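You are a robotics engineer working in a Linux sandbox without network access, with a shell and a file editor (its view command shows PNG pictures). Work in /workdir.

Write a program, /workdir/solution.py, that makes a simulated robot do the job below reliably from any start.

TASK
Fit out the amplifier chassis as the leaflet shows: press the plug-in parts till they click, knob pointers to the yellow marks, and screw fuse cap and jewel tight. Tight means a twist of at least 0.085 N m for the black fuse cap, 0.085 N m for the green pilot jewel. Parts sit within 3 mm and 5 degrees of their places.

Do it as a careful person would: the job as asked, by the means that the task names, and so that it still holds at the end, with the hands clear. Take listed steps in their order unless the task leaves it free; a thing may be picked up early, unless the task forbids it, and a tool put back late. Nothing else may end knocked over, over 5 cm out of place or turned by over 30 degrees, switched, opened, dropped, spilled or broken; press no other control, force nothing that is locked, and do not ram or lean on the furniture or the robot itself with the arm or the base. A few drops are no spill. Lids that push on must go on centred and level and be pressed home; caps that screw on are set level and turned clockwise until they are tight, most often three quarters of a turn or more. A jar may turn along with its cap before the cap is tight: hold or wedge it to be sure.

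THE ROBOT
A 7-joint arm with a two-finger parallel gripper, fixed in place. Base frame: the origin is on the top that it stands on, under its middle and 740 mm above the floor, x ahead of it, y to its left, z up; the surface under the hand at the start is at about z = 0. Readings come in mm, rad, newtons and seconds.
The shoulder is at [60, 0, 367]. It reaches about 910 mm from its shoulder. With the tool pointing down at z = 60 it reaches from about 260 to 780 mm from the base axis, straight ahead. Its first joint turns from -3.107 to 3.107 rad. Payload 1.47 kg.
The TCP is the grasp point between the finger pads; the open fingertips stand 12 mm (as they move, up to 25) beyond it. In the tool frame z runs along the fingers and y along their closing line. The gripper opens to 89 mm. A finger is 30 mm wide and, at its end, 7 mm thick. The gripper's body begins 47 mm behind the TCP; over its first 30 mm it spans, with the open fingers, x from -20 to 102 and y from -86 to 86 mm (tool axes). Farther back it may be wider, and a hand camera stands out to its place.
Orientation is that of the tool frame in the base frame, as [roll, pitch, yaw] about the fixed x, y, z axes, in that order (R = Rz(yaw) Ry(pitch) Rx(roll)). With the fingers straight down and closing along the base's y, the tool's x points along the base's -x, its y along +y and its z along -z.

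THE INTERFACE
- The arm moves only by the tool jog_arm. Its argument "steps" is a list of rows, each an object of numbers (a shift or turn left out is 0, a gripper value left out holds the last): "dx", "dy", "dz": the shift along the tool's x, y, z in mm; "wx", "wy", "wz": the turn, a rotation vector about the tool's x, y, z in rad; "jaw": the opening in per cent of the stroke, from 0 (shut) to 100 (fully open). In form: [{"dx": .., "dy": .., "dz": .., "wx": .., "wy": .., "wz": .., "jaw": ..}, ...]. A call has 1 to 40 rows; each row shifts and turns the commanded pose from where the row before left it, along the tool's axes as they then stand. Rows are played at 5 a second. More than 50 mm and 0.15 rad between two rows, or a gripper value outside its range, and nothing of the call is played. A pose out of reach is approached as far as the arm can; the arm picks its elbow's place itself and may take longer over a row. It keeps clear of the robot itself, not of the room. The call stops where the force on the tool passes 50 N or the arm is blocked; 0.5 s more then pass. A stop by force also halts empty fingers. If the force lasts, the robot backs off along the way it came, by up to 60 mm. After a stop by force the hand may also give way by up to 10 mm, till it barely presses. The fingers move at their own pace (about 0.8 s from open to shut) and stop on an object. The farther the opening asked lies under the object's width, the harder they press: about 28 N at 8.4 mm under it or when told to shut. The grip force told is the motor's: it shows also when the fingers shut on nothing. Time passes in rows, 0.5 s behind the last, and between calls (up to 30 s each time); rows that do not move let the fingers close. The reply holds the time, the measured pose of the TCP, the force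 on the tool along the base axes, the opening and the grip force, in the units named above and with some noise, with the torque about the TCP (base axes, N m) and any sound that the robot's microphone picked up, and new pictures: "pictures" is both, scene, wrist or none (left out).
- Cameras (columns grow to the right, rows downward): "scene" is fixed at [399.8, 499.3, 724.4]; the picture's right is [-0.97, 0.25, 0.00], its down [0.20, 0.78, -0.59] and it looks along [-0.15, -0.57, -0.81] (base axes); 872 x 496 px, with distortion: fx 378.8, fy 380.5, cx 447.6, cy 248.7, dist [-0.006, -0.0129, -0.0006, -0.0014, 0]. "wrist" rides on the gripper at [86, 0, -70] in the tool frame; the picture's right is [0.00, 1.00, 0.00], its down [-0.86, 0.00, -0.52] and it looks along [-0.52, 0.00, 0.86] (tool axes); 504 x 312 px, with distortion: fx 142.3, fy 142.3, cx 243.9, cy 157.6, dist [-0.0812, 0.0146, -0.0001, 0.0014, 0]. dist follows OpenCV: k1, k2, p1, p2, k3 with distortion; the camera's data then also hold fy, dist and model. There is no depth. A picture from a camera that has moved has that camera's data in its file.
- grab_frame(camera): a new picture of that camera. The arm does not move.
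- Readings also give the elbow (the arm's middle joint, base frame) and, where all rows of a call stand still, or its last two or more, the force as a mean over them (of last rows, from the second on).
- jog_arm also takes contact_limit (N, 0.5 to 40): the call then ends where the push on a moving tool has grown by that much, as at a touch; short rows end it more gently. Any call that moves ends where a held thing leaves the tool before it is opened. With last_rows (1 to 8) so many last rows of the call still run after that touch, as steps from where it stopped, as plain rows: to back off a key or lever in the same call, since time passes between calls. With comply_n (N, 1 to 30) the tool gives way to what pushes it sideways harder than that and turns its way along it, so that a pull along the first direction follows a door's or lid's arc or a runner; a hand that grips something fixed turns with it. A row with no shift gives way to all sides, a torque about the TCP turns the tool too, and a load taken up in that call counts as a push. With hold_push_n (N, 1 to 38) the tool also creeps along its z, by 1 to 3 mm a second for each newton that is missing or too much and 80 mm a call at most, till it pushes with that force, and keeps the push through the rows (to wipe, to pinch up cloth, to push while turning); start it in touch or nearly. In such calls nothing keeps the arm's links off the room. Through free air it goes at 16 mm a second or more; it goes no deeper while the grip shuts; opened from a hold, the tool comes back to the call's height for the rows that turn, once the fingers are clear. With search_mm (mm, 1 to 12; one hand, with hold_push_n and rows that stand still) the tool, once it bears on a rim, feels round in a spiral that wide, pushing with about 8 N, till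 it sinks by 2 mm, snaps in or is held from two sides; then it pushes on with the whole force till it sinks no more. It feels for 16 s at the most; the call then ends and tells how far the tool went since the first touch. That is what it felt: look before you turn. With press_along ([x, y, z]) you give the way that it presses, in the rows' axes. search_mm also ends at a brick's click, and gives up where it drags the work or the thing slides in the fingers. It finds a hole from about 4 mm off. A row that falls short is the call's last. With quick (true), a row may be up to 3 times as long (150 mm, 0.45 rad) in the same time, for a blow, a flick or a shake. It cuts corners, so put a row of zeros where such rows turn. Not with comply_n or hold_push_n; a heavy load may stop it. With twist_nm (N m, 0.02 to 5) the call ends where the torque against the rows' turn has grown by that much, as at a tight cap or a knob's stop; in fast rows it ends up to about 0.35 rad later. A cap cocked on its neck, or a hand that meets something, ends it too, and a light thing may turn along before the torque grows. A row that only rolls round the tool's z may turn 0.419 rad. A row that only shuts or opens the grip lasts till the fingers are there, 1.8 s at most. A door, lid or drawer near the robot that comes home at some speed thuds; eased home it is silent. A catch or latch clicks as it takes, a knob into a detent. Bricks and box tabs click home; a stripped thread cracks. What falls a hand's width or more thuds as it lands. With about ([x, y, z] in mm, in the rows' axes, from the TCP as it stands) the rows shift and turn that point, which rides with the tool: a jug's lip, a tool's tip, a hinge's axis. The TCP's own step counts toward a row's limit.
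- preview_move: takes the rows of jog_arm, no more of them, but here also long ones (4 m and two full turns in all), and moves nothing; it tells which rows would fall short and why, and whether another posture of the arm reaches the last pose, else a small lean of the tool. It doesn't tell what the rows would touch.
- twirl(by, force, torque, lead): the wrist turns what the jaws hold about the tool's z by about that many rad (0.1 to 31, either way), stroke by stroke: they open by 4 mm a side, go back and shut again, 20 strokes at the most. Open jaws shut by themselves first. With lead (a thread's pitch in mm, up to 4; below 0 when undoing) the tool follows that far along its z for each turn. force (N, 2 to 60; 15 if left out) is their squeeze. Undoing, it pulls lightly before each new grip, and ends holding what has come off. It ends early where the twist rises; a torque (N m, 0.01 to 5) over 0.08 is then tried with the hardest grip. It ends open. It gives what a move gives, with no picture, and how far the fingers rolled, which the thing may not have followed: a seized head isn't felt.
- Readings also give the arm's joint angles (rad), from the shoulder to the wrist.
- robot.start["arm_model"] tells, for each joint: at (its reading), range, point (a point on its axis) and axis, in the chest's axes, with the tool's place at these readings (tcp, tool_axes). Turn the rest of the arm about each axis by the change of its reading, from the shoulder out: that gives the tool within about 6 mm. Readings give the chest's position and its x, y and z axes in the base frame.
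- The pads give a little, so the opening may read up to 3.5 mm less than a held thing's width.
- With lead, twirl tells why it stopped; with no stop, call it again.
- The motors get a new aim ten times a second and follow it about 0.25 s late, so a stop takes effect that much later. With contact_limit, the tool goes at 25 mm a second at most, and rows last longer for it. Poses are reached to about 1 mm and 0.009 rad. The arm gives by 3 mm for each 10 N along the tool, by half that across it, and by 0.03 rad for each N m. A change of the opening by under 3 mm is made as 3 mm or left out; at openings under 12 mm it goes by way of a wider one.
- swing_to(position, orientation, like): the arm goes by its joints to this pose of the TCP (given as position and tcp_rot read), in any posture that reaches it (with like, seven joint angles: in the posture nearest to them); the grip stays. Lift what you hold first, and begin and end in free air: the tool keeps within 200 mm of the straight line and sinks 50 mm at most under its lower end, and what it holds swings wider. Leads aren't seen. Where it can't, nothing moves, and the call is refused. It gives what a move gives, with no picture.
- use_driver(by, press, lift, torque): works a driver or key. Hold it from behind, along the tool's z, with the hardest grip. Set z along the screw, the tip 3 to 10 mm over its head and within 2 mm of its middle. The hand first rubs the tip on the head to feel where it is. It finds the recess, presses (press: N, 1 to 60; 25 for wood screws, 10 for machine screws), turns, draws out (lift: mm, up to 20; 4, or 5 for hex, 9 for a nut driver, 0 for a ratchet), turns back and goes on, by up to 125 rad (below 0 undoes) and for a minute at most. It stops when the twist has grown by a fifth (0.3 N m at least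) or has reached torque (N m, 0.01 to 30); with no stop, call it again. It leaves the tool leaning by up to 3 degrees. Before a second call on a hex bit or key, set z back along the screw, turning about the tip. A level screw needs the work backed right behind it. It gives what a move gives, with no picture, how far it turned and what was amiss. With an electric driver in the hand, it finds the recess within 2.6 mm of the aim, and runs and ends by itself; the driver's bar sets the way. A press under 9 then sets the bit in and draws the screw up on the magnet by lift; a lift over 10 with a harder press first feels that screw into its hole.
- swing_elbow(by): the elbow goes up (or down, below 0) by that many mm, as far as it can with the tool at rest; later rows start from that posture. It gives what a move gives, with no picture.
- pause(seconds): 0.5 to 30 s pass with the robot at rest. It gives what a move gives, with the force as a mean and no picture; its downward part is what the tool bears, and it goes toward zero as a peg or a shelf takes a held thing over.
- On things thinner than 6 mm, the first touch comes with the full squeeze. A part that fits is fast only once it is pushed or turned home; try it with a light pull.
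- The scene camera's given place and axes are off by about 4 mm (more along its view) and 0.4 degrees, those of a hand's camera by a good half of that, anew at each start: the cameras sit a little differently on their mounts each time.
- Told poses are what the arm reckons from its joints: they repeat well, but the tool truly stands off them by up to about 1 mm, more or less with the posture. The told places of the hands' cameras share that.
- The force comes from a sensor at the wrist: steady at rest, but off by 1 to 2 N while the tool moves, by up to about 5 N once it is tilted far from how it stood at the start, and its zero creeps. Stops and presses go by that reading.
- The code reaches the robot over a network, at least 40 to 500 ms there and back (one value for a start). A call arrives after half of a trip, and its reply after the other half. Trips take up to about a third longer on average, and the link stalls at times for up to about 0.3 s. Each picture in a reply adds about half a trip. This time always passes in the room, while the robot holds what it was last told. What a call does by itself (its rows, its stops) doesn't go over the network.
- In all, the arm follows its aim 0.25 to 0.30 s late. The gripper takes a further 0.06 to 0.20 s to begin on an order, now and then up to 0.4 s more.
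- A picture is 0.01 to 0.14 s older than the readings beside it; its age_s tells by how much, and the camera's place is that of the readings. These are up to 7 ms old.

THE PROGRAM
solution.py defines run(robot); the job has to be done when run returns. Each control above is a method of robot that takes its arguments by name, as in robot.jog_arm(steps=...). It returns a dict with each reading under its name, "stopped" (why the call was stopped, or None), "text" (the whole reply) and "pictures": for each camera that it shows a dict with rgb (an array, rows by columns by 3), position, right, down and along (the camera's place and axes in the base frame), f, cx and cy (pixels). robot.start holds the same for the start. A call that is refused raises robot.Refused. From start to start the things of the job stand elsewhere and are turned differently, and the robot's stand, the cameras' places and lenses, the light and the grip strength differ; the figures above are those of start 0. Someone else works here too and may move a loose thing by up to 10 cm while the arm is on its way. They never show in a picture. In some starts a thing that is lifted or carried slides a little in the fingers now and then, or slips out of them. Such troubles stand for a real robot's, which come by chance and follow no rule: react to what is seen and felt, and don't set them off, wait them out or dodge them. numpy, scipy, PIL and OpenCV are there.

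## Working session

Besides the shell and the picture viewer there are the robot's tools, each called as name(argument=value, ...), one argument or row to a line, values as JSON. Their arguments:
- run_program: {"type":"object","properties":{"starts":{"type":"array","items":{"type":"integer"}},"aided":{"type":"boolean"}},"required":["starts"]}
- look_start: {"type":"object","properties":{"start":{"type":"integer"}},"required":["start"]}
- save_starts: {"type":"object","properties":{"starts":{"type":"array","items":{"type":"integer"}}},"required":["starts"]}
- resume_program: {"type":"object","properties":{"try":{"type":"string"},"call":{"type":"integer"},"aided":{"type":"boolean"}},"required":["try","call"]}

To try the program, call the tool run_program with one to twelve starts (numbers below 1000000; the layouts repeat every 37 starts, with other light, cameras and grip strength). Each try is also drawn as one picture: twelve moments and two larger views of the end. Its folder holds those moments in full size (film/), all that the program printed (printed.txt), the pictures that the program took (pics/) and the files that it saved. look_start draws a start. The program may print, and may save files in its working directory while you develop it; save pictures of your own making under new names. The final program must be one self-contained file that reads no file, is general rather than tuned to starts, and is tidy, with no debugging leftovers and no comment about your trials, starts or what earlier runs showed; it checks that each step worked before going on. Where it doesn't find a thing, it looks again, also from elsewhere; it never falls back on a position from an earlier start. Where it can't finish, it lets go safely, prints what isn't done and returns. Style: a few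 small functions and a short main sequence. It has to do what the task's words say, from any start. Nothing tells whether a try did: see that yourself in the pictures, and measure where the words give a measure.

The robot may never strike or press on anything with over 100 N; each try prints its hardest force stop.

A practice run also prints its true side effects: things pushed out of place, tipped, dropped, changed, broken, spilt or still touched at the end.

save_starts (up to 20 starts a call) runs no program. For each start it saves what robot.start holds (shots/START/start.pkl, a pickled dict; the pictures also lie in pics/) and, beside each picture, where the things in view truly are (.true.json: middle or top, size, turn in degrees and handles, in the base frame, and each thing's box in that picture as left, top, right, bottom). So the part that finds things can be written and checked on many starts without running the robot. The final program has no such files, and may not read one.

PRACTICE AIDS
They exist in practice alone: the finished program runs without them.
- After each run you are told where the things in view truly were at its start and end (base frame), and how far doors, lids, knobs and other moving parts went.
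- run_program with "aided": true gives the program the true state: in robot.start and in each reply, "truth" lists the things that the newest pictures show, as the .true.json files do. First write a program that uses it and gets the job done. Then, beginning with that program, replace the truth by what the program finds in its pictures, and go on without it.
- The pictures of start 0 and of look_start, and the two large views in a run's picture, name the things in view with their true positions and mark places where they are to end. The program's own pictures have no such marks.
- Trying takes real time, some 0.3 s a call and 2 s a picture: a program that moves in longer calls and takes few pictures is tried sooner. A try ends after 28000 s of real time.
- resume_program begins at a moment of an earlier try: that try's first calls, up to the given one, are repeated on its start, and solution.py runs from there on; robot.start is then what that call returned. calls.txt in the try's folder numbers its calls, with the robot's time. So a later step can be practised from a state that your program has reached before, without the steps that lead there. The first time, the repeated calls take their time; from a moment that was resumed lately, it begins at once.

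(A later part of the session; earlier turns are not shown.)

```bash
cd /workdir; cat src/g_sight.py src/h_plan.py
```

```text
# ---------------------------------------------------------------- finding parts


def axis_of(poses):
    """The axes of poses (x, y, tilt, azimuth)."""
    return heading(poses[..., 3]) * np.sin(poses[..., 2:3]) + UP * np.cos(poses[..., 2:3])


LEAN_GAIN, VOTE = 0.04, 0.1


def thinned(points, scores, apart, most):
    """Indices of the best points that keep apart from each other."""
    kept, left = [], np.argsort(-scores)
    while len(left) and len(kept) < most:
        kept.append(left[0])
        left = left[norm(points[left] - points[left[0]]) > apart]
    return np.array(kept, int)


class Search:
    """A search for parts in some views. What is known to be there is struck out of them."""

    def __init__(self, views, bench, known=()):
        self.views, self.bench, self.rooms = views, bench, [bench.headroom(view) for view in views]
        self.struck = {kind: [room.copy() for room in self.rooms] for kind in KINDS}
        for part in known:
            self.strike(part)

    def strike(self, part):
        for view, room in zip(self.views, self.struck[part.kind]):
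            room[view.outline(part.hull(), 1)] = 0

    def says(self, points):
        """How much each view has a say about each point."""
        around = points[:, None] + vec((9, 9, 9), (-9, -9, 9), (9, -9, 0), (-9, 9, 0))
        weights = np.array([(view.pick(room, around) + around[..., 2] > 255).mean(1)
                            * (200 / np.maximum(norm(points - view.p), 170)) ** 2.5
                            for view, room in zip(self.views, self.rooms)])
        weights *= weights > 0.15 * weights.max(0)
        return weights / (weights.sum(0) + 0.1)

    def hint(self, kind, points, weights):
        """How far the views agree that this kind is at the points."""
        return sum(weight * (view.pick(view.evidence[kind], points) / 128 - 1) * (view.pick(room, points) > 0)
                   for view, room, weight in zip(self.views, self.struck[kind], weights))

    def support(self, kind, middles, axes, weights, count):
        """The area over which the views agree with parts in these poses (sets, poses, 3), less that over which
        they disagree; and the area that the parts show. Both are in units of the part's size."""
        local, normals = kind.surface(count)
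        total, area = np.zeros((2,) + middles.shape[:-1])
        for view, room, weight in zip(self.views, self.struck[kind], weights):
            near = weight > 0
            if near.any():
                R, offsets = np.float32(frame(axes[near], view.p - middles[near])), np.float32(view.p - middles[near])
                points = np.float32(middles[near])[..., None, :] + local @ np.swapaxes(R, -1, -2)
                pixels = view.project(points)
                sight = offsets[..., None, :] @ R - local
                facing = np.maximum(dot(sight, normals), 0) / norm(sight) ** 3 * dot(offsets, offsets).mean(-1)[:, None, None]
                shown = facing * np.clip(points[..., 2] + sample(room, pixels) - 254, 0, 1)
                values = sample(view.evidence[kind], pixels) / np.float32(128) - 1
                total[near] += weight[near, None] * dot(shown, values)
                area[near] += weight[near, None] * (facing + shown).sum(-1) / 2
        return vec(total, area) / (2 * kind.radius * kind.length)

    def rested(self, kind, poses):
        """Middles and axes of parts in these poses (x, y, tilt, azimuth) that rest on their lowest points."""
        axes, places = axis_of(poses), poses[..., :3] * (1, 1, 0)
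        skin = np.float32(kind.skin) @ np.float32(np.swapaxes(frame(axes, np.cross(UP, heading(poses[..., 3]))), -1, -2))
        lowest = skin[..., 2].min(-1, keepdims=True)
        ground = self.bench.level(np.float32(places)[..., None, :] + skin) * (skin[..., 2] < lowest + 1.5)
        return places + UP * (ground.max(-1, keepdims=True) - lowest), axes

    def rate(self, part):
        part.score, area = self.support(part.kind, part.middle[None, None], part.axis[None, None],
                                        self.says(part.middle[None]), 300)[:, 0, 0]
        part.sureness, part.area, part.vote = part.score / (area + 0.1), area, self.vote(part)
        part.score += VOTE * part.vote * area
        return part

    def vote(self, part):
        """How strongly the looks of a part's ends say that its axis points to its top rather than its foot."""
        steps, total, weights = np.linspace(-0.92, 0.92, 24) * (part.kind.radius + 5), 0, 0.5
        for side in (-1, 1):
            end = part.middle + side * (part.kind.length / 2 - 3) * part.axis
            for view, room in zip(self.views, self.rooms):
                axes = frame(view.p - end, side * part.axis)
                facing, points = axes[:, 2] @ part.axis * side, end + sheet(steps, steps, 0) @ axes.T
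                shown = (view.pick(room, points) + points[..., 2] > 255)[6:-6, 6:-6].mean()
                if facing > -0.25 and shown > 0.6 and norm(view.p - end) < 300:
                    patch = cv2.remap(view.rgb, np.float32(view.project(points)), None, cv2.INTER_CUBIC)
                    weight = (0.4 + max(facing, 0)) * min(180 / norm(view.p - end), 1) ** 2
                    total += weight * side * network(patch, **END_NET)[..., KINDS.index(part.kind)].mean()
                    weights += weight
        return total / weights

    def settle(self, kind, poses):
        """The parts near these poses that suit the views best: resting so, or leaning if that is clearly better."""
        def leaning(rows):
            axes = unit(rows[..., 3:])
            hover = rows[..., 2:3] - kind.drop(axes)[..., None] - (0, BLOCK_TOP, DECK)
            return self.support(kind, rows[..., :3], axes, weights, 120)[0] - 0.015 * np.abs(hover).min(-1)

        weights = self.says(self.rested(kind, poses)[0])
        poses, score = climb(lambda x: self.support(kind, *self.rested(kind, x), weights, 120)[0], poses, vec(4, 4, 0, 0.2), 8, 16)
        resting = np.hstack(self.rested(kind, poses))
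        free, gain = climb(leaning, resting, vec(4, 4, 4, 0.25, 0.25, 0.25), 12, 20)
        tilted = np.abs(np.arccos(unit(free[:, 3:])[:, 2]) - poses[:, 2]) > 0.2
        return [self.rate(Part(kind, row[:3], unit(row[3:])))
                for row in np.where((tilted & (gain > score + LEAN_GAIN))[:, None], free, resting)]

    def in_hole(self, kind, centre):
        middle = centre + UP * (kind.length / 2 - kind.sunk)
        weights = self.says(middle[None] + UP * kind.sunk)
        found = climb(lambda x: self.support(kind, x, 0 * x + UP, weights, 300)[0], middle[None], vec(1.2, 1.2, 0), 6, 12)[0][0]
        return self.rate(Part(kind, found if norm(found - middle) < 4 else middle))

    def candidates(self, kind, spots, most):
        """The likeliest parts of a kind at the spots, which lie on the ground."""
        holes = [self.in_hole(kind, centre) for holder, centre, _ in self.bench.holes
                 if holder is kind and norm(spots - centre).min() < 8]
        weights = self.says(spots + UP * kind.radius)
        hint = np.max([self.hint(kind, spots + UP * z, weights) for z in (kind.radius, kind.length / 2)], 0)
        best = thinned(spots[hint > -0.3], hint[hint > -0.3], kind.radius / 2, 12 * most)
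        if not len(best):
            return holes
        spots, weights = spots[hint > -0.3][best], weights[:, hint > -0.3][:, best]
        ways = vec((0, 0), (np.pi, 0), *((kind.tilt, azimuth) for azimuth in np.arange(16) * np.pi / 8))
        poses = np.dstack(np.broadcast_arrays(*spots[:, :2].T[..., None], *ways.T))
        score, poses = self.support(kind, *self.rested(kind, poses), weights, 40)[0].ravel(), poses.reshape(-1, 4)
        poses = poses[thinned(np.c_[poses[:, :2], kind.length / 3 * axis_of(poses)], score, kind.length / 3, most)]
        flipped = np.c_[poses[:, :2], np.where(poses[:, 2] == kind.tilt, kind.tilt, np.pi - poses[:, 2]), poses[:, 3] + np.pi]
        return holes + [part for part in self.settle(kind, np.r_[poses, flipped])
                        if not any(part.axis[2] > 0.9 and norm((part.middle - hole.middle)[:2]) < 6 for hole in holes)]

    def find(self, kind, count, area):
        """Up to count parts of a kind over the level points of area, best first."""
        options, found = self.candidates(kind, area + UP * self.bench.level(area)[:, None], 3 + 3 * count), []
        while options and len(found) < count:
            found.append(max(options, key=lambda part: part.score))
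            self.strike(found[-1])
            options = [self.rate(part) for part in options
                       if len(found) < count and clearance(np.r_[part.middle, 0][None], found[-1].solids()) > 2]
        return found

# ---------------------------------------------------------------- choosing holds

TRANSIT = 235.0
LEANS = 0, -7, 7, -14, 14, -22, 22, -30, 30
ROLLS = np.arange(24) * np.pi / 12


class Hold(SimpleNamespace):
    """Poses p, R of the tool in the frame of a part of some kind whose foot is at the origin and whose axis is z.
    width is what the jaws will find, opening theirs on the way in, and risk tells how poor each hold is."""

    def __getitem__(self, index):
        return Hold(**{name: value[index] if np.ndim(value) else value for name, value in vars(self).items()})

    def on(self, foot, axes):
        """The tool's poses for a part with this foot and these axes."""
        return foot + dot(axes, self.p[..., None, :]), axes @ self.R

    def load(self):
        """The held part as balls in the tool frame."""
        return carried(Part(self.kind, UP * self.kind.length / 2).balls(), -self.p @ self.R, self.R.T)

    def descent(self, p):
        """The points by which the TCP comes down to p: one in easy reach over everything, one right above p, and p."""
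        outward = (p - SHOULDER) * (1, 1, 0)
        easier = np.clip(np.clip(norm(outward), 190, 680) - norm(outward), -80, 50)
        return p + UP * (TRANSIT - p[..., 2:]) + unit(outward) * easier[..., None], p + self.kind.rise * UP, p

    def gap(self, p, R, solids):
        """Clearance of the hand at these poses, shut or open, and on its way down to them."""
        shape, p, R = p.shape[:-1], p.reshape(-1, 3), R.reshape(-1, 3, 3)
        gap, (top, above, _) = np.full(len(p), 12.0), self.descent(p)
        path = [p, p + 15 * UP, above, above + (top - above) / 4, above + (top - above) / 2]
        for opening, at in [(self.opening, at) for at in path] + [(round(np.min(self.width)), p)]:
            live = gap > -2
            gap[live] = np.minimum(gap[live], clearance(carried(hand_balls(opening), at[live], R[live]), solids + [TABLE], 12))
        return gap.reshape(shape)

    def reach(self, arm, p, R, solids, further=()):
        """The posture in which to begin the way down to a pose and on through further ones, and its cost."""
        return arm.posture_for([(at, R) for at in self.descent(p)] + list(further), solids, self.opening)

    def centred(self, part, p, R, solids):
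        """A tight pose shifted and turned a little to where the fingers have most room, and their clearance."""
        def room(x):
            at, turned = p + x * (1, 1, 0), turn(2, x[..., 2]) @ R
            own = clearance(carried(hand_balls(self.opening), at, turned), part.solids())
            return np.minimum(self.gap(at, turned, solids), own + 1) - 0.15 * norm(x * (1, 1, 20))

        x = climb(room, np.zeros((1, 3)), vec(1.2, 1.2, 0.04), 8, 20)[0][0]
        p, R = p + x * (1, 1, 0), turn(2, x[2]) @ R
        return p, R, self.gap(p, R, solids)

    def clear_of_part(self):
        own = Part(self.kind, UP * self.kind.length / 2).solids()
        return self[clearance(carried(hand_balls(self.opening), self.p, self.R), own) > 2]


def holds_across(kind, leans, shifts, heights, margin):
    """Holds that close across the part's axis. The fingers lean from it, with the camera on the upper side if
    the lean is positive, and their tips stand at a shift from it and a height over the foot."""
    lean, shift, height = grid(np.radians(leans), shifts, heights).T
    tips, R = np.c_[shift, 0 * shift, height], turn(1, np.pi + lean)
    levels = np.arange(0.25, kind.length, 0.5)
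    radii = np.interp(levels, *kind.corners.T)
    points = np.outer(levels, UP) + vec(0, 0.55, -0.55)[:, None, None] * np.outer(radii, (1, 0, 0))
    x, _, z = np.moveaxis((points - tips[:, None, None]) @ R[:, None], -1, 0)
    inset = np.minimum(PAD_WIDTH / 2 - np.abs(x), np.minimum(-z, z + PAD_LENGTH))
    widest = ((inset > -2) * radii * vec(1, 0.83, 0.83)[:, None]).max((1, 2))
    touch = (inset[:, 0] > 1.5) & (radii > widest[:, None] - 0.9)
    risk = 12 / (touch.sum(1) + 4) + 0.25 * np.maximum(8 - (inset[:, 0] * touch).max(1), 0) + 0.13 * (12 - margin)
    risk += 0.015 * np.abs(touch @ (levels - kind.length / 2)) / np.maximum(touch.sum(1), 1)
    holds = Hold(kind=kind, opening=2 * kind.radius + margin, p=tips - fingertip(2 * widest)[:, None] * R[:, :, 2], R=R,
                 width=2 * widest, risk=risk, shift=shift, height=height)
    return holds[touch.any(1) & (widest > 0.72 * kind.radius)].clear_of_part()


def holds_endwise(kind, margin):
    """Holds from end to end, askew by up to 24 degrees."""
    ends = kind.corners[[1, -2], 1]
    flip, skew, shift, depth = grid([0, np.pi], np.radians(np.arange(-24, 25, 4)), np.arange(-8, 9, 2),
                                    np.arange(4 - 0.8 * ends.min(), kind.radius, 3)).T
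    R = frame(vec(-1, 0, 0), vec(0, 1, 0)) @ turn(2, flip + skew)
    width = kind.length * np.cos(skew) + ends.sum() * np.abs(np.sin(skew))
    p = UP * kind.length / 2 + shift[:, None] * R[:, :, 0] + (depth - fingertip(width))[:, None] * R[:, :, 2]
    inset = np.minimum(depth + 0.8 * ends.min(), PAD_WIDTH / 2 - np.abs(shift) - kind.length / 2 * np.abs(np.sin(skew)))
    risk = 1 + 0.25 * np.maximum(8 - inset, 0) + 2 * np.abs(skew) + 0.1 * (14 - margin)
    holds = Hold(kind=kind, opening=min(kind.length + margin, FULL_OPENING), p=p, R=R, width=width, risk=risk)
    return holds[(inset > 1.5) & (width < holds.opening - 5)]


@functools.cache
def fitting_holds(kind, lean):
    """Sets of holds from above, or with this lean, in which a part can be fitted."""
    sets = [holds_across(kind, [lean], np.arange(-7.5, 8, 2.5), kind.grip + vec(0, 2, 4, 6), margin) for margin in (12, 6)]
    for holds in sets:
        holds.risk += 0.12 * np.abs(holds.shift) + 0.1 * (holds.height - kind.grip)
    return sets


@functools.cache
def moving_holds(kind, upright):
    """Sets of holds in which a part can be put down, upright or lying. Each tells the tilt at which it is let go,
    from which it settles, and the height of its foot then."""
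    leans = np.outer([1, -1], [0, 15, 25, 33, 40, 47, 54, 62, 75, 90, 105, 120, 130, 140, 150]).ravel()
    sets = [holds_across(kind, leans, np.arange(-12.5, 13, 2.5), np.linspace(-4, kind.length + 4, 15), margin)
            for margin in (12, 6)] + [holds_endwise(kind, margin) for margin in (14, 8) if not upright]
    slack = max(np.arctan2(kind.corners[1, 1], kind.length / 2) - 0.38, 0) if upright else 0.35
    for holds in (sets := [holds for holds in sets if len(holds.p)]):
        options = []
        for off in slack * np.linspace(-1, 1, 9):
            for tilt in [off] if upright else [kind.tilt + off, -kind.tilt - off]:
                axes = turn(1, tilt)
                foot = UP * (kind.drop(axes[:, 2]) - axes[2, 2] * kind.length / 2)
                p, R = holds.on(foot, axes)
                gap = clearance(carried(hand_balls(holds.opening), p, R), [TABLE])
                fall = np.clip(2.5 - gap, 0, 12 * slack)
                risk = strain(R, gap + fall + 1) / 2 + 0.3 * fall + 1.5 * abs(off)
                options.append([risk, 0 * fall + tilt, foot[2] + fall])
        options = np.array(options)
        risk, holds.tilt, holds.rest = np.take_along_axis(options, options[:, :1].argmin(0)[None], 0)[0]
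        holds.risk += risk
    return [holds[holds.risk < 5] for holds in sets if (holds.risk < 5).any()]


def strain(R, gap):
    """How risky a pose of the hand is, by its tilt and its clearance."""
    return np.where((gap > 1.2) & (R[..., 2, 2] < -0.33), 1.5 * (1 + R[..., 2, 2]) ** 2 + 4 / (np.maximum(gap, 0) + 0.5), np.inf)


def pickups(arm, part, sets, solids, whim):
    """Yields ways to take a part where it is, about the safest first: risk, hold and the tool's pose."""
    axes, found = frame(part.axis, UP + SKEW / 1000) @ turn(2, ROLLS), []
    for holds in sets:
        p, R = holds.on(part.at(0), axes[:, None])
        rolls, index = np.nonzero((R[..., 2, 2] < -0.33) & (np.abs(R[..., 2, 1]) < 0.3))
        p, R = p[rolls, index], R[rolls, index]
        gap = holds.gap(p, R, solids)
        risk = holds.risk[index] + strain(R, np.maximum(gap, 1.3)) + np.maximum(1.3 - gap, 0) + 8 * np.abs(R[:, 2, 1])
        risk[gap < (1.2 if part.axis[2] > 0.9 else -2)] = np.inf
        found += [(risk[i], holds[index[i]], p[i], R[i], gap[i])
                  for i in thinned(R.reshape(-1, 9), -risk, 0.15, 30) if risk[i] < 9]
    for risk, hold, p, R, gap in sorted(found, key=lambda way: way[0] + whim()):
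        if hold.reach(arm, p, R, solids)[0] is not None:
            if gap < 3 and part.axis[2] < 0.9:
                p, R, gap = hold.centred(part, p, R, solids)
            if gap > 1.2:
                yield risk, hold, p, R


def placements(arm, hold, feet, axes, solids):
    """Of some poses of a held part, the indices of those that the hand can give it, best first."""
    p, R = hold.on(feet, axes)
    risk = strain(R, hold.gap(p, R, solids))
    for i in np.flatnonzero(risk < np.inf):
        risk[i] += hold.reach(arm, p[i], R[i], solids)[1] / 3
    return [i for i in risk.argsort() if risk[i] < np.inf]


def set_downs(arm, hold, spots, solids):
    """Yields, for each spot where it can be done, the part as it will rest there, and the tool's pose."""
    kind, axes = hold.kind, turn(2, ROLLS[::2]) @ turn(1, hold.tilt)
    for spot in spots:
        feet = spot + UP * hold.rest - axes[..., 2] * (1, 1, 0) * kind.length / 2
        for i in placements(arm, hold, feet, axes, solids)[:1]:
            axis = UP if abs(hold.tilt) < 1 else unit(axes[i, :, 2] * (1, 1, 0)) * np.sin(kind.tilt) + UP * np.cos(kind.tilt)
            yield Part(kind, spot + UP * kind.drop(axis), axis), *hold.on(feet[i], axes[i])


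def plan_move(arm, part, upright, spots, solids, whim):
    """The safest way to put a part down at a free spot, upright or so that it can be stood up next.
    Gives the risk, the hold, the tool's poses for taking and for putting down, and the part as it will be."""
    for risk, hold, *take in itertools.islice(pickups(arm, part, moving_holds(part.kind, upright), solids, whim), 5):
        for goal, *put in itertools.islice(set_downs(arm, hold, spots, solids), 3):
            sequel = 0 if upright else plan_move(arm, goal, True, spots, solids, whim)[0]
            if sequel < np.inf:
                return max(risk, sequel), hold, take, put, goal
    return (np.inf,)


def plan_fit(arm, part, foot, solids, whim):
    """The safest way to take an upright part such that it can be set with its foot at this point:
    the hold and the tool's pose, or None."""
    for lean in LEANS:
        sets = []
        for holds in fitting_holds(part.kind, lean):
            p, R = holds.on(foot, turn(2, ROLLS[::2, None]))
            risk = strain(R, holds.gap(p, R, solids))
            for row, i in enumerate(risk.argmin(1)):
                if risk[row, i] < np.inf and holds.reach(arm, p[row, i], R[row, i], solids)[0] is None:
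                    risk[row] = np.inf
            sets.append(Hold(**vars(holds) | {"risk": holds.risk + np.sort(risk, 0)[:2].mean(0)}))
        for _, hold, *take in itertools.islice(pickups(arm, part, sets, solids, whim), 4):
            if placements(arm, hold, foot, turn(2, ROLLS), solids):
                return hold, take
    return None


def plan_stroke(arm, kind, foot, angle, solids, whim):
    """How to turn a part in its socket by this angle, or by as much of it as there is room for: the hold,
    the posture in which to come down, the tool's pose at the beginning, and the angle."""
    ways = []
    for lean, share in itertools.product(LEANS, (1, 0.6, 0.35, 0.2)):
        cost = 0.05 * abs(lean) + 1 / share
        if any(way[0] < cost + 4 for way in ways):
            continue
        axes = turn(2, ROLLS[:, None] + np.linspace(0, share * angle, 5))
        holds = fitting_holds(kind, lean)[0]
        holds = holds[np.argsort(holds.risk + 0.2 * np.abs(holds.shift))[:12]]
        p, R = holds.on(foot, axes[:, :, None])
        risk = holds.risk + strain(R, holds.gap(p, R, solids)).max(1)
        for row, i in enumerate(risk.argmin(1)):
            if risk[row, i] < risk.min() + 1.5:
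                start, *further = zip(p[row, :, i], R[row, :, i])
                q, effort = holds[i].reach(arm, *start, solids, further)
                if q is not None:
                    ways.append((cost + risk[row, i] + effort / 3 + whim(), holds[i], q, *start, share * angle))
    if not ways:
        raise Trouble(f"there is no room to turn the {kind.name}")
    return min(ways, key=lambda way: way[0])[1:]
```

```bash
cd /workdir; cat src/i_shop.py
```

```text
# ---------------------------------------------------------------- knowing where things are

AIRSPACE = Box((0, 0, 55), (2000, 2000, 55))
DOUBTFUL, SURE = 0.08, 0.22


def patch_round(centre, radius):
    points = grid(*[np.arange(-radius, radius + 1, 5)] * 2, [0])
    return centre * (1, 1, 0) + points[norm(points) <= radius]


class Scene:
    """What is known of the table, and the looking that keeps it true."""

    def __init__(self, arm):
        self.arm, self.mount = arm, np.zeros(6)
        self.first = View(arm.robot.start["pictures"]["wrist"])
        self.camera_p, self.camera_R = (self.first.told_p - arm.p) @ arm.R, arm.R.T @ self.first.told_R
        self.mask(self.first)
        self.bench, self.loose, self.fitted = None, [], []

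    def solids(self, *but):
        parts = [part for part in self.loose + self.fitted if part not in but]
        return self.bench.solids + self.bench.sockets + STAND + [solid for part in parts for solid in part.solids()]

    def mask(self, view):
        arm = self.arm
        view.hide(carried(np.r_[hand_balls(arm.opening), arm.load], arm.p, arm.R))
        view.clear[int(view.project(arm.p + arm.R @ vec(31, 0, -48))[1]):] = 0
        for solid in STAND:
            view.clear[view.outline(solid.hull(), 2)] = 0
        return view

    def snap(self):
        return self.mask(View(self.arm.robot.grab_frame(camera="wrist")["pictures"]["wrist"], self.mount))

    def look(self, sights, solids, facing=None):
        """A view from the first of the sights (camera's place, target) that the arm can get to, or None.
        facing is about the way in which the top of the picture has to point."""
        arm = self.arm
        for camera, target in sights:
            R = frame(target - camera, heading(ROLLS[::2])) @ turn(1, np.radians(16))
            p = camera - R @ self.camera_p
            free = (clearance(carried(hand_balls(arm.opening), p, R), solids) > 8) & (R[:, 2, 2] < -0.2)
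            free &= facing is None or R[:, :, 0] @ facing > 0.75
            ways = [arm.posture_for([pose], solids, arm.opening) for pose in zip(p[free], R[free])]
            for q, cost in sorted(ways, key=lambda way: way[1])[:2]:
                if q is not None and arm.swing(q, solids):
                    return self.snap()
        return None

    def look_down(self, camera, target, solids, facing=None):
        """A view from this place or, failing that, from one beside it."""
        offsets = grid([0, -70, 70, -140, 140], [0, -70, 70, -140, 140], [0])
        return self.look([(camera + offset, target) for offset in sorted(offsets, key=norm)[:21]], solids, facing)

    def chassis_guesses(self):
        """Yields rough places of the chassis, the known one first, each with the views that gave it."""
        if self.bench:
            yield self.bench.chassis, []
        high = [self.first]
        for x, y in (330, 80), (330, -200), (250, 330), (450, 50):
            high += filter(None, [self.look_down(vec(x, y, 430), vec(x + 5, y, 0), [AIRSPACE])])
            if chassis := rough_chassis(high):
                yield chassis, high[1:]

    def find_chassis(self):
        """The chassis' place, the views that gave it and what to keep clear of.
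        The views also tell how the camera sits on its mount."""
        for chassis, views in self.chassis_guesses():
            solids = [AIRSPACE, chassis.box((0, 330, 140), (260, 160, 140)),
                      chassis.box((0, 0, 0), (190, 100, 155 if self.fitted else 130))]
            views += filter(None, [self.look_down(chassis.at(x, 0, 260 if self.fitted else 235), chassis.at(0.9 * x, 0, DECK),
                                                  solids, chassis.R @ heading(np.radians(facing)))
                                   for x, facing in ((-110, 90), (-70, -90), (40, 0), (90, 90))])
            chassis, marks = fit_chassis(views, chassis, (9, 4, 2.5), calibrate=not self.bench)
            if marks > (8 if self.bench else 15):
                self.mount = views[0].mount
                return chassis, views, solids
        raise Trouble("the chassis is not to be found")

    def survey(self, kinds):
        """Looks over the whole table for the bench and for loose parts of these kinds."""
        self.arm.jaws(FULL_OPENING)
        chassis, views, solids = self.find_chassis()
        for side, (x, y) in itertools.product((1, -1), ((130, 140), (300, 160), (460, 140), (460, -90), (340, 10), (230, -110))):
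            x, y = vec(x, y) + CHANCE.uniform(-35, 35, 2) * bool(self.bench)
            target = chassis.at(side * (51 + 0.85 * x), 3 + 0.85 * y, 0)
            views += filter(None, [self.look_down(chassis.at(side * x, y, 240), target, solids)])
        if self.bench:
            for part in self.fitted:
                part.middle = chassis.put(self.bench.chassis.take(part.middle))
        self.bench = Bench(views, chassis)
        search, area = Search(views, self.bench, self.fitted), chassis.put(grid(np.arange(-620, 620, 5), np.arange(-280, 300, 5), [0]))
        self.loose = [part for kind in KINDS if kind in kinds
                      for part in search.find(kind, kinds.count(kind), area) if part.sureness > 0]

    def close_views(self, part):
        """Two views of a part from opposite sides: from its ends if it lies."""
        lying, solids, views = abs(part.axis[2]) < 0.8, self.solids(part), []
        outward = part.axis if lying else part.middle - SHOULDER
        azimuth = np.arctan2(outward[1], outward[0]) + (0 if lying else np.pi / 2) + CHANCE.uniform(-0.2, 0.2)
        swerve, rise, distance = grid(np.radians([0, 25, -25, 50, -50, 80, -80]), np.radians([48, 62, 78]), [165, 215]).T
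        order = np.argsort(np.abs(swerve) + rise + distance / 120)
        for side in (0, np.pi):
            sights = np.cos(rise)[:, None] * heading(azimuth + side + swerve) + np.outer(np.sin(rise), UP)
            rays = part.middle + sights[:, None] * np.arange(15, 160, 8.0)[:, None]
            seen = clearance(np.dstack([rays, 0 * rays[..., 0]]), solids) > 4
            cameras = part.middle + sights * distance[:, None]
            views += filter(None, [self.look([(cameras[i], part.middle) for i in sorted(order, key=lambda i: not seen[i])],
                                             solids + [AIRSPACE])])
        return views

    def examine(self, guess):
        """Looks closely at a loose part and its neighbours. Gives the part as it is now, which may be elsewhere."""
        self.arm.jaws(FULL_OPENING)
        for _ in range(3):
            views = self.close_views(guess)
            if not views:
                raise Trouble(f"the camera can't get at the {guess.kind.name}")
            self.loose.remove(guess)
            search = Search(views, self.bench, self.fitted + self.loose)
            found = search.find(guess.kind, 1, patch_round(guess.middle, 25))
            if not found or found[0].sureness < SURE:
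                search = Search(views, self.bench, self.fitted + self.loose)
                found = search.find(guess.kind, 1, patch_round(guess.middle, 140))
            if not found or found[0].sureness < DOUBTFUL:
                raise Trouble(f"the {guess.kind.name} is not where it was seen")
            part = found[0]
            steady = norm(part.middle - guess.middle) < 20 and abs(part.axis @ guess.axis) > 0.7
            self.loose.append(guess := part)
            if steady:
                self.refresh_neighbours(part, views)
                return part
        raise Trouble(f"the {guess.kind.name} can't be made out")

    def refresh_neighbours(self, part, views):
        for i, other in enumerate(self.loose):
            if other is not part and clearance(other.balls(), part.solids(), 99) < 40:
                search = Search(views, self.bench, [known for known in self.fitted + self.loose if known is not other])
                found = search.find(other.kind, 1, patch_round(other.middle, 15))
                if found and found[0].sureness > SURE:
                    self.loose[i] = found[0]

    def still_there(self, part):
        """Whether a new picture agrees with a part's place, as far as it shows it."""
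        now = Search([self.snap()], self.bench).rate(Part(part.kind, part.middle, part.axis))
        return now.sureness > -0.25

    def pointer(self, top):
        """The angle by which the knob with this top, right under the hand, has to turn to point at its mark."""
        view = self.snap()
        red = view.rgb[..., 0].astype(np.float32)

        def darkness(lines):
            along, across = heading(lines[..., 0]), heading(lines[..., 0] + np.pi / 2)
            middle = top + 5.5 * along + lines[..., 1:] * across
            points = middle[..., None, :] + np.linspace(-3, 3, 13)[:, None] * along[..., None, :]
            left, line, right = (view.pick(red, points + offset * across[..., None, :]) for offset in (-1.5, 0, 1.5))
            return (1 - line / np.maximum(np.minimum(left, right), 1)).clip(-0.2).mean(-1)

        lines = grid(np.radians(np.arange(0, 360, 3)), np.arange(-2.5, 2.6, 0.25))
        best, contrast = climb(darkness, lines[[darkness(lines).argmax()]], vec(0.04, 0.2))
        if contrast[0] < 0.12:
            raise Trouble("the knob's pointer doesn't show")
        return wrap(self.bench.chassis.pose[2] + np.pi / 2 - best[0, 0])
```

```bash
cd /workdir; cat src/j_job.py; cat cfg.py; cat spy.py
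```

```text
# ---------------------------------------------------------------- the work

TIGHT, ATTEMPTS = 0.085, 10
SILENT = CAPACITOR, CARTRIDGE


class Seat:
    """Where a part belongs: its socket, the height of its foot when it is home and that under which it has entered,
    and the push that it is given in the fingers."""

    def __init__(self, kind, socket, home, entered, push):
        self.kind, self.socket, self.home, self.entered, self.push = kind, socket, home, entered, push
        self.part, self.clicked = None, False


LEAFLET = [(OUTPUT_VALVE, OUTPUTS, 53.5, 60.5, 26), (RECTIFIER_VALVE, [RECTIFIER], 53.5, 60.5, 26),
           (CAPACITOR, CLAMPS, 51.6, 61, 12), (PREAMP_VALVE, PREAMPS, 52.4, 58.7, 26), (CAN, PREAMPS, 51.1, 55.5, 8),
           (LINK_PLUG, [LINK], 52.5, 58.5, 26), (CARTRIDGE, [FUSE], 51.5, 57, 0), (FUSE_CAP, [FUSE], 61.0, 67.5, 0),
           (BULB, [PILOT], 52.1, 59, 26), (JEWEL, [PILOT], 56.8, 61.5, 0), (KNOB, SHAFTS, 54.1, 63, 0)]


class Job:
    def __init__(self, robot):
        self.arm = Arm(robot)
        self.scene = Scene(self.arm)
        self.seats = [Seat(kind, socket, *heights) for kind, sockets, *heights in LEAFLET for socket in sockets]
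        self.failures, self.taken, self.way_out = 0, None, None

    def whim(self):
        """A chance amount that makes the plans differ after failures."""
        return CHANCE.uniform(0, 0.7 * self.failures)

    def survey(self):
        self.arm.bumped = False
        self.scene.survey([seat.kind for seat in self.seats if not seat.part])

    def foot(self, seat):
        return self.scene.bench.chassis.at(*seat.socket, seat.home)

    # ---- taking and putting down

    def come_over(self, hold, p, R, q=None):
        """Brings the hand right above a pose."""
        solids = self.scene.solids()
        q = hold.reach(self.arm, p, R, solids)[0] if q is None else q
        if q is None or not self.arm.swing(q, solids + [AIRSPACE]):
            raise Trouble("there is no free way for the arm")
        self.way_out = hold, p, R
        self.arm.go(hold.descent(p)[1], R)
        self.arm.tare()

    def come_away(self):
        """Lifts the hand straight up, and back to where it came from."""
        hold, p, _ = self.way_out
        top, above, _ = hold.descent(p)
        self.arm.ease()
        if self.arm.p[2] < above[2] - 3:
            self.arm.go(vec(*self.arm.p[:2], above[2]), step=6)
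        self.arm.go(top)
        self.way_out = None

    def touch_down(self, p, R):
        """Lowers the hand gently until it touches. Gives how far over p that was."""
        self.arm.line(p - 4 * UP, R, step=1.5, contact_limit=2.5)
        return self.arm.p[2] - p[2]

    def take(self, part, hold, p, R):
        arm = self.arm
        arm.jaws(hold.opening)
        self.come_over(hold, p, R)
        if not self.scene.still_there(part):
            raise Trouble(f"the {part.kind.name} has moved")
        arm.line(p + 18 * UP, R, step=5, rest=1, contact_limit=5)
        if not arm.reply["stopped"]:
            arm.line(p, R, step=2, contact_limit=5)
        if arm.p[2] > p[2] + 2.5:
            raise Trouble(f"the fingers met something at the {part.kind.name}")
        arm.jaws(0)
        if not max(hold.width - 9, 2.5) < arm.opening < hold.width + 4:
            raise Trouble(f"the fingers didn't get the {part.kind.name}")
        self.scene.loose.remove(part)
        self.taken, arm.load = (part, hold, p, R), hold.load()
        self.come_away()

    def release(self):
        self.arm.jaws(self.way_out[0].opening)

    def let_go(self):
        self.arm.ease()
        self.taken, self.arm.load = None, NOTHING
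        self.release()

    def put(self, part, hold, p, R, anyhow=False):
        """Puts the held part down, where it will rest as given."""
        self.come_over(hold, p, R)
        if self.scene.bench.level(part.middle) > part.at(0)[2] + 4 and part.axis[2] > 0.99:
            self.enter(p, R, 4)
        elif self.touch_down(p, R) > 14 and not anyhow:
            raise Trouble("something is in the way on the table")
        self.let_go()
        self.scene.loose.append(part)
        self.come_away()

    def move(self, part):
        """Puts a part down in the open, upright if that is safe. Tells whether there was a way."""
        solids = self.scene.solids(part)
        spots = self.scene.bench.free_spots(part.middle, solids)
        spots = sorted(spots, key=lambda spot: self.whim())
        plan = plan_move(self.arm, part, True, spots, solids, self.whim)
        if plan[0] > 4:
            detour = plan_move(self.arm, part, False, spots, solids, self.whim)
            plan = detour if detour[0] + 1 < plan[0] else plan
        if plan[0] == np.inf:
            return None
        _, hold, take, put, goal = plan
        self.take(part, hold, *take)
        self.put(goal, hold, *put)
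        return goal

    def fetch(self, seat):
        """Takes a part for the seat from above, standing one up first if need be."""
        scene = self.scene
        if not any(part.kind is seat.kind for part in scene.loose):
            self.survey()
        choice = [part for part in scene.loose if part.kind is seat.kind]
        if not choice:
            raise Trouble(f"no {seat.kind.name} is to be seen")
        part = max(choice, key=lambda part: min(part.sureness, 0.3) * 4 + part.axis[2] + 2 * self.whim())
        for _ in range(5):
            part = scene.examine(part)
            if part.axis[2] > 0.97 and (plan := plan_fit(self.arm, part, self.foot(seat), scene.solids(part), self.whim)):
                return self.take(part, plan[0], *plan[1])
            part = self.move(part) or self.make_room(part)
        raise Trouble(f"the {seat.kind.name} won't stand up")

    def make_room(self, part):
        """Moves the nearest neighbour of a part that can't be taken."""
        gaps = [(clearance(other.balls(), part.solids(), 99), other) for other in self.scene.loose if other is not part]
        for gap, other in sorted(gaps, key=lambda pair: pair[0]):
            if gap < 70 and self.move(self.scene.examine(other)):
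                return min(self.scene.loose, key=lambda known: norm(known.middle - part.middle) + 99 * (known.kind is not part.kind))
        raise Trouble(f"the hand can't get at the {part.kind.name}")

    # ---- at the sockets

    def come_to_socket(self, seat, hold, p, R, q=None):
        """Brings the hand above a pose at a socket. Gives by how much a picture from there shifts the socket."""
        self.come_over(hold, p, R, q)
        chassis, marks = fit_chassis([self.scene.snap()], self.scene.bench.chassis)
        shift = chassis.at(*seat.socket, seat.home) - self.foot(seat)
        shift *= marks > max(4, 1.5 * norm(shift))
        self.arm.go(hold.descent(p + shift)[1], R)
        return shift

    def enter(self, p, R, play, push=0):
        """Lowers the held part toward p, feeling for the hole if it stops over that by more than play, and pushes it
        in. Tells whether it went in; if not, it is left resting where it last touched."""
        arm, arm.clicked = self.arm, False
        for tries, offset in enumerate([0 * UP, *2.5 * heading(CHANCE.uniform(0, 7) + vec(0, 2, 1, 3) * np.pi / 2)]):
            if tries:
                arm.ease()
                arm.go(vec(*arm.p[:2], max(arm.p[2] + 4, p[2] + 22)), R, step=6)
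                arm.go(vec(*(p + offset)[:2], arm.p[2]))
            if self.touch_down(p + offset, R) > play:
                arm.jog([{}] * 8, search_mm=3, **arm.pushing(11))
            if arm.p[2] < p[2] + play:
                self.bear_down(push, arm.p, R)
            if arm.clicked or arm.p[2] < p[2] + (3.5 if push > 20 else play):
                return True
        return False

    def bear_down(self, most, p, R):
        """Pushes harder and harder over a pose, until there is a click."""
        arm = self.arm
        for _ in range(12):
            if arm.clicked or arm.force[2] > most - 2:
                break
            arm.bear(min(arm.force[2] + 7, most), p, R)

    def insert(self, seat):
        """Sets the held part into its socket and lets go."""
        arm, hold, axes = self.arm, self.taken[1], turn(2, ROLLS)
        ways = placements(arm, hold, self.foot(seat), axes, self.scene.solids())
        if not ways:
            raise Trouble("the hand can't get at the socket")
        p, R = hold.on(self.foot(seat), axes[min(ways[:4], key=lambda i: self.whim())])
        if not self.enter(p + self.come_to_socket(seat, hold, p, R), R, seat.entered - seat.home, seat.push):
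            raise Trouble(f"the {seat.kind.name} doesn't enter its socket")
        self.let_go()
        seat.part, seat.clicked = Part(seat.kind, self.foot(seat) + UP * seat.kind.length / 2), arm.clicked
        self.scene.fitted.append(seat.part)
        self.come_away()

    def unseat(self, seat, why):
        """Gives a part up as loose again."""
        self.scene.fitted.remove(seat.part)
        self.scene.loose.append(seat.part)
        seat.part = None
        raise Trouble(f"the {seat.kind.name} {why}")

    def fail(self, seat, why):
        """Reports a fault of a part in its socket. Now and then it is given up, to be set in anew."""
        if self.failures % 3 == 2:
            self.unseat(seat, why)
        raise Trouble(f"the {seat.kind.name} {why}")

    def feel_top(self, seat):
        """Sets the shut fingertips on a part in its socket. Gives the tool's pose for when it is home."""
        hold, q, p, R, _ = plan_stroke(self.arm, seat.kind, self.foot(seat), 0, self.scene.solids(seat.part), self.whim)
        height = (seat.kind.corners @ vec(1, np.tan(angle_between(R[:, 2], -UP)))).max()
        p = self.foot(seat) + UP * height - fingertip(0) * R[:, 2]
        self.arm.jaws(0)
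        self.come_over(hold, p, R, q)
        if not -2.5 < self.touch_down(p, R) < (5 if seat.push > 20 else seat.entered - seat.home + 2):
            self.unseat(seat, "is not in its socket")
        return p, R

    def press(self, seat):
        """Presses a part home, no harder than it takes to click."""
        arm, (p, R) = self.arm, self.feel_top(seat)
        arm.clicked, was_down = False, arm.p[2] < p[2] + 0.8
        self.bear_down(15 if seat.kind in SILENT else 46, p, R)
        seat.clicked = arm.clicked or arm.p[2] < p[2] + 1.5 and (was_down or seat.kind in SILENT)
        self.come_away()
        if not seat.clicked:
            self.fail(seat, "doesn't go home")

    def come_to_turn(self, seat, angle):
        """Brings the open fingers down round a part in its socket. Gives the stroke by which they can turn it:
        the tool's pose at the beginning, the centre, and as much of the angle as there is room for."""
        hold, q, p, R, angle = plan_stroke(self.arm, seat.kind, self.foot(seat), angle, self.scene.solids(seat.part), self.whim)
        self.arm.jaws(hold.opening)
        shift = self.come_to_socket(seat, hold, p, R, q)
        self.arm.line(p + shift, R, step=4, contact_limit=5)
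        if norm(self.arm.p - p - shift) > 3:
            raise Trouble(f"the fingers met something at the {seat.kind.name}")
        return SimpleNamespace(p=p + shift, R=R, centre=self.foot(seat) + shift, angle=angle)

    def grip(self, seat, stroke, turned=0.0):
        """Turns the open fingers so far into a stroke and takes hold of the part in its socket."""
        arm, spin = self.arm, turn(2, turned)
        if abs(back := rotvec(spin @ stroke.R @ arm.R.T)[2]) > 0.1:
            arm.roll(back, stroke.centre, 0.14)
        arm.go(stroke.centre + spin @ (stroke.p - stroke.centre), spin @ stroke.R)
        arm.tare()
        arm.jaws(0)
        if abs(arm.opening - self.way_out[0].width) > 4:
            self.unseat(seat, "is not in its socket")

    def tighten(self, stroke):
        """Turns the held cap on by small steps. Tells whether it came to resist with more than the twist asked for."""
        twists = [0, 0]
        for step in range(int(min(abs(stroke.angle), 0.8) / 0.02)):
            self.arm.roll(-0.02, stroke.centre, 0.02, rest=2)
            twists.append(self.arm.twist(stroke.centre))
            if np.mean(twists[-3:]) > TIGHT + 0.04:
                return True
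            if step > 8 and np.mean(twists[-8:]) < 0.025:
                break
        return False

    def screw(self, seat):
        """Screws a cap on, stroke by stroke, until it is tight, and checks that it is down."""
        arm, stroke, tight = self.arm, self.come_to_turn(seat, -2.0), False
        for _ in range(int(11 * np.pi / abs(stroke.angle))):
            self.grip(seat, stroke)
            if arm.roll(stroke.angle, stroke.centre, 0.08, twist_nm=0.07, **arm.pushing(4))["stopped"]:
                self.release()
                self.grip(seat, stroke)
                tight = self.tighten(stroke)
            self.release()
            if tight:
                break
        self.come_away()
        p, _ = self.feel_top(seat)
        down = arm.p[2] < p[2] + 1.8
        self.come_away()
        if not (tight and down):
            self.fail(seat, "jams" if tight else "doesn't take the thread")

    def align(self, seat):
        """Turns a knob until its pointer is at the mark."""
        arm, stroke = self.arm, self.come_to_turn(seat, 2.0)
        for _ in range(5 + int(4 / stroke.angle)):
            angle = self.scene.pointer(stroke.centre + UP * (KNOB.length + 1.8))
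            if abs(angle) < np.radians(1.5):
                return self.come_away()
            angle, turned = np.clip(angle, -stroke.angle, stroke.angle), rotvec(arm.R @ stroke.R.T)[2]
            self.grip(seat, stroke, np.clip(turned, max(-angle, 0), stroke.angle - max(angle, 0)))
            arm.roll(angle, stroke.centre, 0.12, rest=2, twist_nm=0.12)
            self.release()
        self.fail(seat, "doesn't follow the fingers")

    # ---- the steps

    def recover(self):
        """After trouble: gets the hand clear and empty, putting a held part back where it was."""
        arm = self.arm
        arm.ease()
        if self.taken and arm.jog([{}] * 3)["opening"] < 2.5:
            part = self.taken[0]
            self.scene.loose.append(Part(part.kind, arm.p * (1, 1, 0) + UP * part.kind.radius, heading(0)))
            self.taken, arm.load = None, NOTHING
        if self.way_out:
            if not self.taken and arm.opening > 2.5:
                self.let_go()
            self.come_away()
        if self.taken:
            self.put(*self.taken, anyhow=True)

    def fit(self, seat):
        """One step of the leaflet, tried again after trouble. Tells whether it is done."""
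        for self.failures in range(ATTEMPTS):
            try:
                self.recover()
                if not self.scene.bench or self.arm.bumped or self.failures % 4 == 3:
                    self.survey()
                if not seat.part:
                    self.fetch(seat)
                    self.insert(seat)
                if seat.kind is KNOB and not seat.clicked:
                    self.align(seat)
                if not seat.clicked:
                    (self.screw if seat.kind in (FUSE_CAP, JEWEL) else self.press)(seat)
                return True
            except Trouble as trouble:
                print(f"Trouble with the {seat.kind.name}: {trouble}.")
        return False


def run(robot):
    job = Job(robot)
    left = list(itertools.dropwhile(job.fit, job.seats))
    try:
        job.recover()
    except Trouble as trouble:
        print(f"The hand could not be cleared: {trouble}.")
    print("Not done: " + ", ".join(seat.kind.name for seat in left) if left else "The chassis is fitted out.")
_MINUTES=80
def _setup(job):
    fit=job.fit
    job.fit=lambda seat: fit(seat) or True
ATTEMPTS=5
_rate=Search.rate
def _r(self,part):
    _rate(self,part)
    if part.kind is CAN and part.axis[2]>.99 and len(self.views)<3: part.sureness+=.2
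    return part
Search.rate=_r

import pickle as _pickle, time as _time, sys as _sys, os as _os, resource as _res, traceback as _tb
np.set_printoptions(precision=1,suppress=True,linewidth=170)
_S=int(_os.getcwd().split('start')[-1]); _N=[-1]; _T0=_time.time()
_OUT=open('trace.txt','w',buffering=1); _PK=open('spy.pk','wb'); _JOB=[]
exec(open('/workdir/cfg.py').read())
class _Limit(BaseException): pass
def _say(*a): print(f'[{_N[0]}]',*a,file=_OUT)
def _keep(name,a,r,**more):
    r=dict(r,**more); r.pop('text',None)
    if r.get('pictures'): r['pictures']={k:dict(v,rgb=cv2.imencode('.png',v['rgb'])[1]) for k,v in r['pictures'].items() if k=='wrist'}
    _pickle.dump((_N[0],name,a,r),_PK); _PK.flush()
def _belief(s): return ([(p.kind.name,p.middle,p.axis,p.sureness) for p in s.loose],[(p.kind.name,p.middle,p.axis) for p in s.fitted],s.bench and s.bench.chassis.pose)
class _Spy:
    def __init__(s,robot): s._r=robot; s.start=robot.start; s.Refused=robot.Refused; _N[0]+=1; _keep('start',{},robot.start)
    def __getattr__(s,name):
        def call(**a):
            if _time.time()-_T0>60*_MINUTES: raise _Limit
            _N[0]+=1
            try: r=getattr(s._r,name)(**a)
            except s.Refused as e: _keep(name,a,{'refused':str(e)}); _say('REFUSED',name,'' if 'no way' in str(e) else str(e)[:150]); raise
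            more=dict(mount=_JOB[0].scene.mount,load=_JOB[0].arm.load,why=[_sys._getframe(k).f_code.co_name for k in(2,3,4,5)],belief=_belief(_JOB[0].scene)) if name=='grab_frame' else {}
            _keep(name,a,r,wall=_time.time()-_T0,**more); st=r.get('stopped') or ''
            if 'out of reach' in r['text']: _say('~SHORT')
            if 'search_mm' in a: _say('~search',a['search_mm'],np.array(r.get('the tool went since the first touch',0)),r.get('heard',''),'' if 'sank and bears' in st else st[:70])
            elif 'twist_nm' in a: _say(f"~F{norm(vec(*r['contact_force'][:2])):.0f}",'STOP' if st else '',r.get('heard',''))
            elif r.get('heard') or st and 'as much as was asked' not in st: _say('~' if not st and r['heard']=='snap' else '##',r.get('heard',''),st[:90],*([np.array(r['position'])] if st else []))
            return r
        return call
def _d(x):
    if isinstance(x,Part): return f'<{x.kind.name} {x.middle} {"up" if x.axis[2]>.999 else np.round(x.axis,2).tolist()} s{x.sureness:.2f} v{getattr(x,"vote",0):.1f}>'
    if isinstance(x,Seat): return f'[{x.kind.name} {x.socket}]'
    if isinstance(x,Hold): return f'(lean {np.degrees(np.arctan2(x.R[2,0],-x.R[2,2])):.0f} w{x.width:.1f} o{x.opening:.0f} s{getattr(x,"shift","end")} h{getattr(x,"height",0):.0f} r{x.risk:.1f})'
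    if isinstance(x,np.ndarray) and x.shape==(3,3): return f'tilt{np.degrees(np.arccos(-x[2,2])):.0f}'
    if isinstance(x,float): return f'{x:.3f}'
    return str(x)
def _trace(cls,*names):
    for name in names:
        def wrapper(self,*a,_f=getattr(cls,name),_n=name,**k):
            if _n in('take','put','fit','make_room'): _say(_n,*map(_d,a))
            if _n in('insert','press','screw','align','tighten'): _say('~'+_n)
            try: r=_f(self,*a,**k)
            except Trouble as e:
                if not hasattr(e,'said'): e.said=1; _say('!!',_n,e)
                raise
            if _n=='survey': _say('survey',self.bench.chassis.pose.round(3).tolist(),np.round(self.bench.scores,2).astype(float).round(2).tolist(),len(self.loose),*('\n      '+_d(p) for p in self.loose))
            elif _n=='examine': _say('examine',_d(r))
            elif _n=='pointer': _say(f'~ptr{np.degrees(r):.1f}')
            elif _n=='touch_down': _say(f'~T{r:.1f}'); _keep('touch',{},dict(aim=a[0],p=self.arm.p,R=self.arm.R))
            elif _n=='come_to_socket': _say(f'~sh{norm(r):.1f}')
            elif _n=='come_to_turn': _say(f'~stroke{r.angle:.2f}',_d(r.R))
            if _n in('survey','examine'): _keep('belief',{},dict(belief=_belief(self)))
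            return r
        setattr(cls,name,wrapper)
_trace(Job,'take','put','fit','insert','press','screw','align','make_room','come_to_socket','touch_down','feel_top','fetch','recover','tighten','come_to_turn')
_retreat=Arm.retreat
Arm.retreat=lambda self: _say('~retreat') or _retreat(self)
_trace(Scene,'survey','examine','pointer')
_bear=Arm.bear
def _b(self,force,p,R):
    r=_bear(self,force,p,R); d=self.p-p
    if force: _say(f'~{d[2]:.1f}/{self.force[2]:.0f}'+(f'(d{norm(d[:2]):.1f})' if norm(d[:2])>1.5 else ''))
    return r
Arm.bear=_b
_twist=Arm.twist
def _t(self,c): r=_twist(self,c); _say(f'~{100*r:.0f}'); return r
Arm.twist=_t
_init=Job.__init__
def _new(self,robot): _init(self,robot); _JOB.append(self); _setup(self)
Job.__init__=_new
_run=run
def run(robot):
    global print
    _p=print
    try: _run(_Spy(robot))
    except _Limit: _say('!! LIMIT'); print('LIMIT')
    except Exception: _say('!! CRASH',_tb.format_exc()); print('CRASH')
    finally: _say('end',f'{(_time.time()-_T0)/60:.0f} min, cpu {_time.process_time():.0f} s, rss {_res.getrusage(0).ru_maxrss//1024} MB')
```

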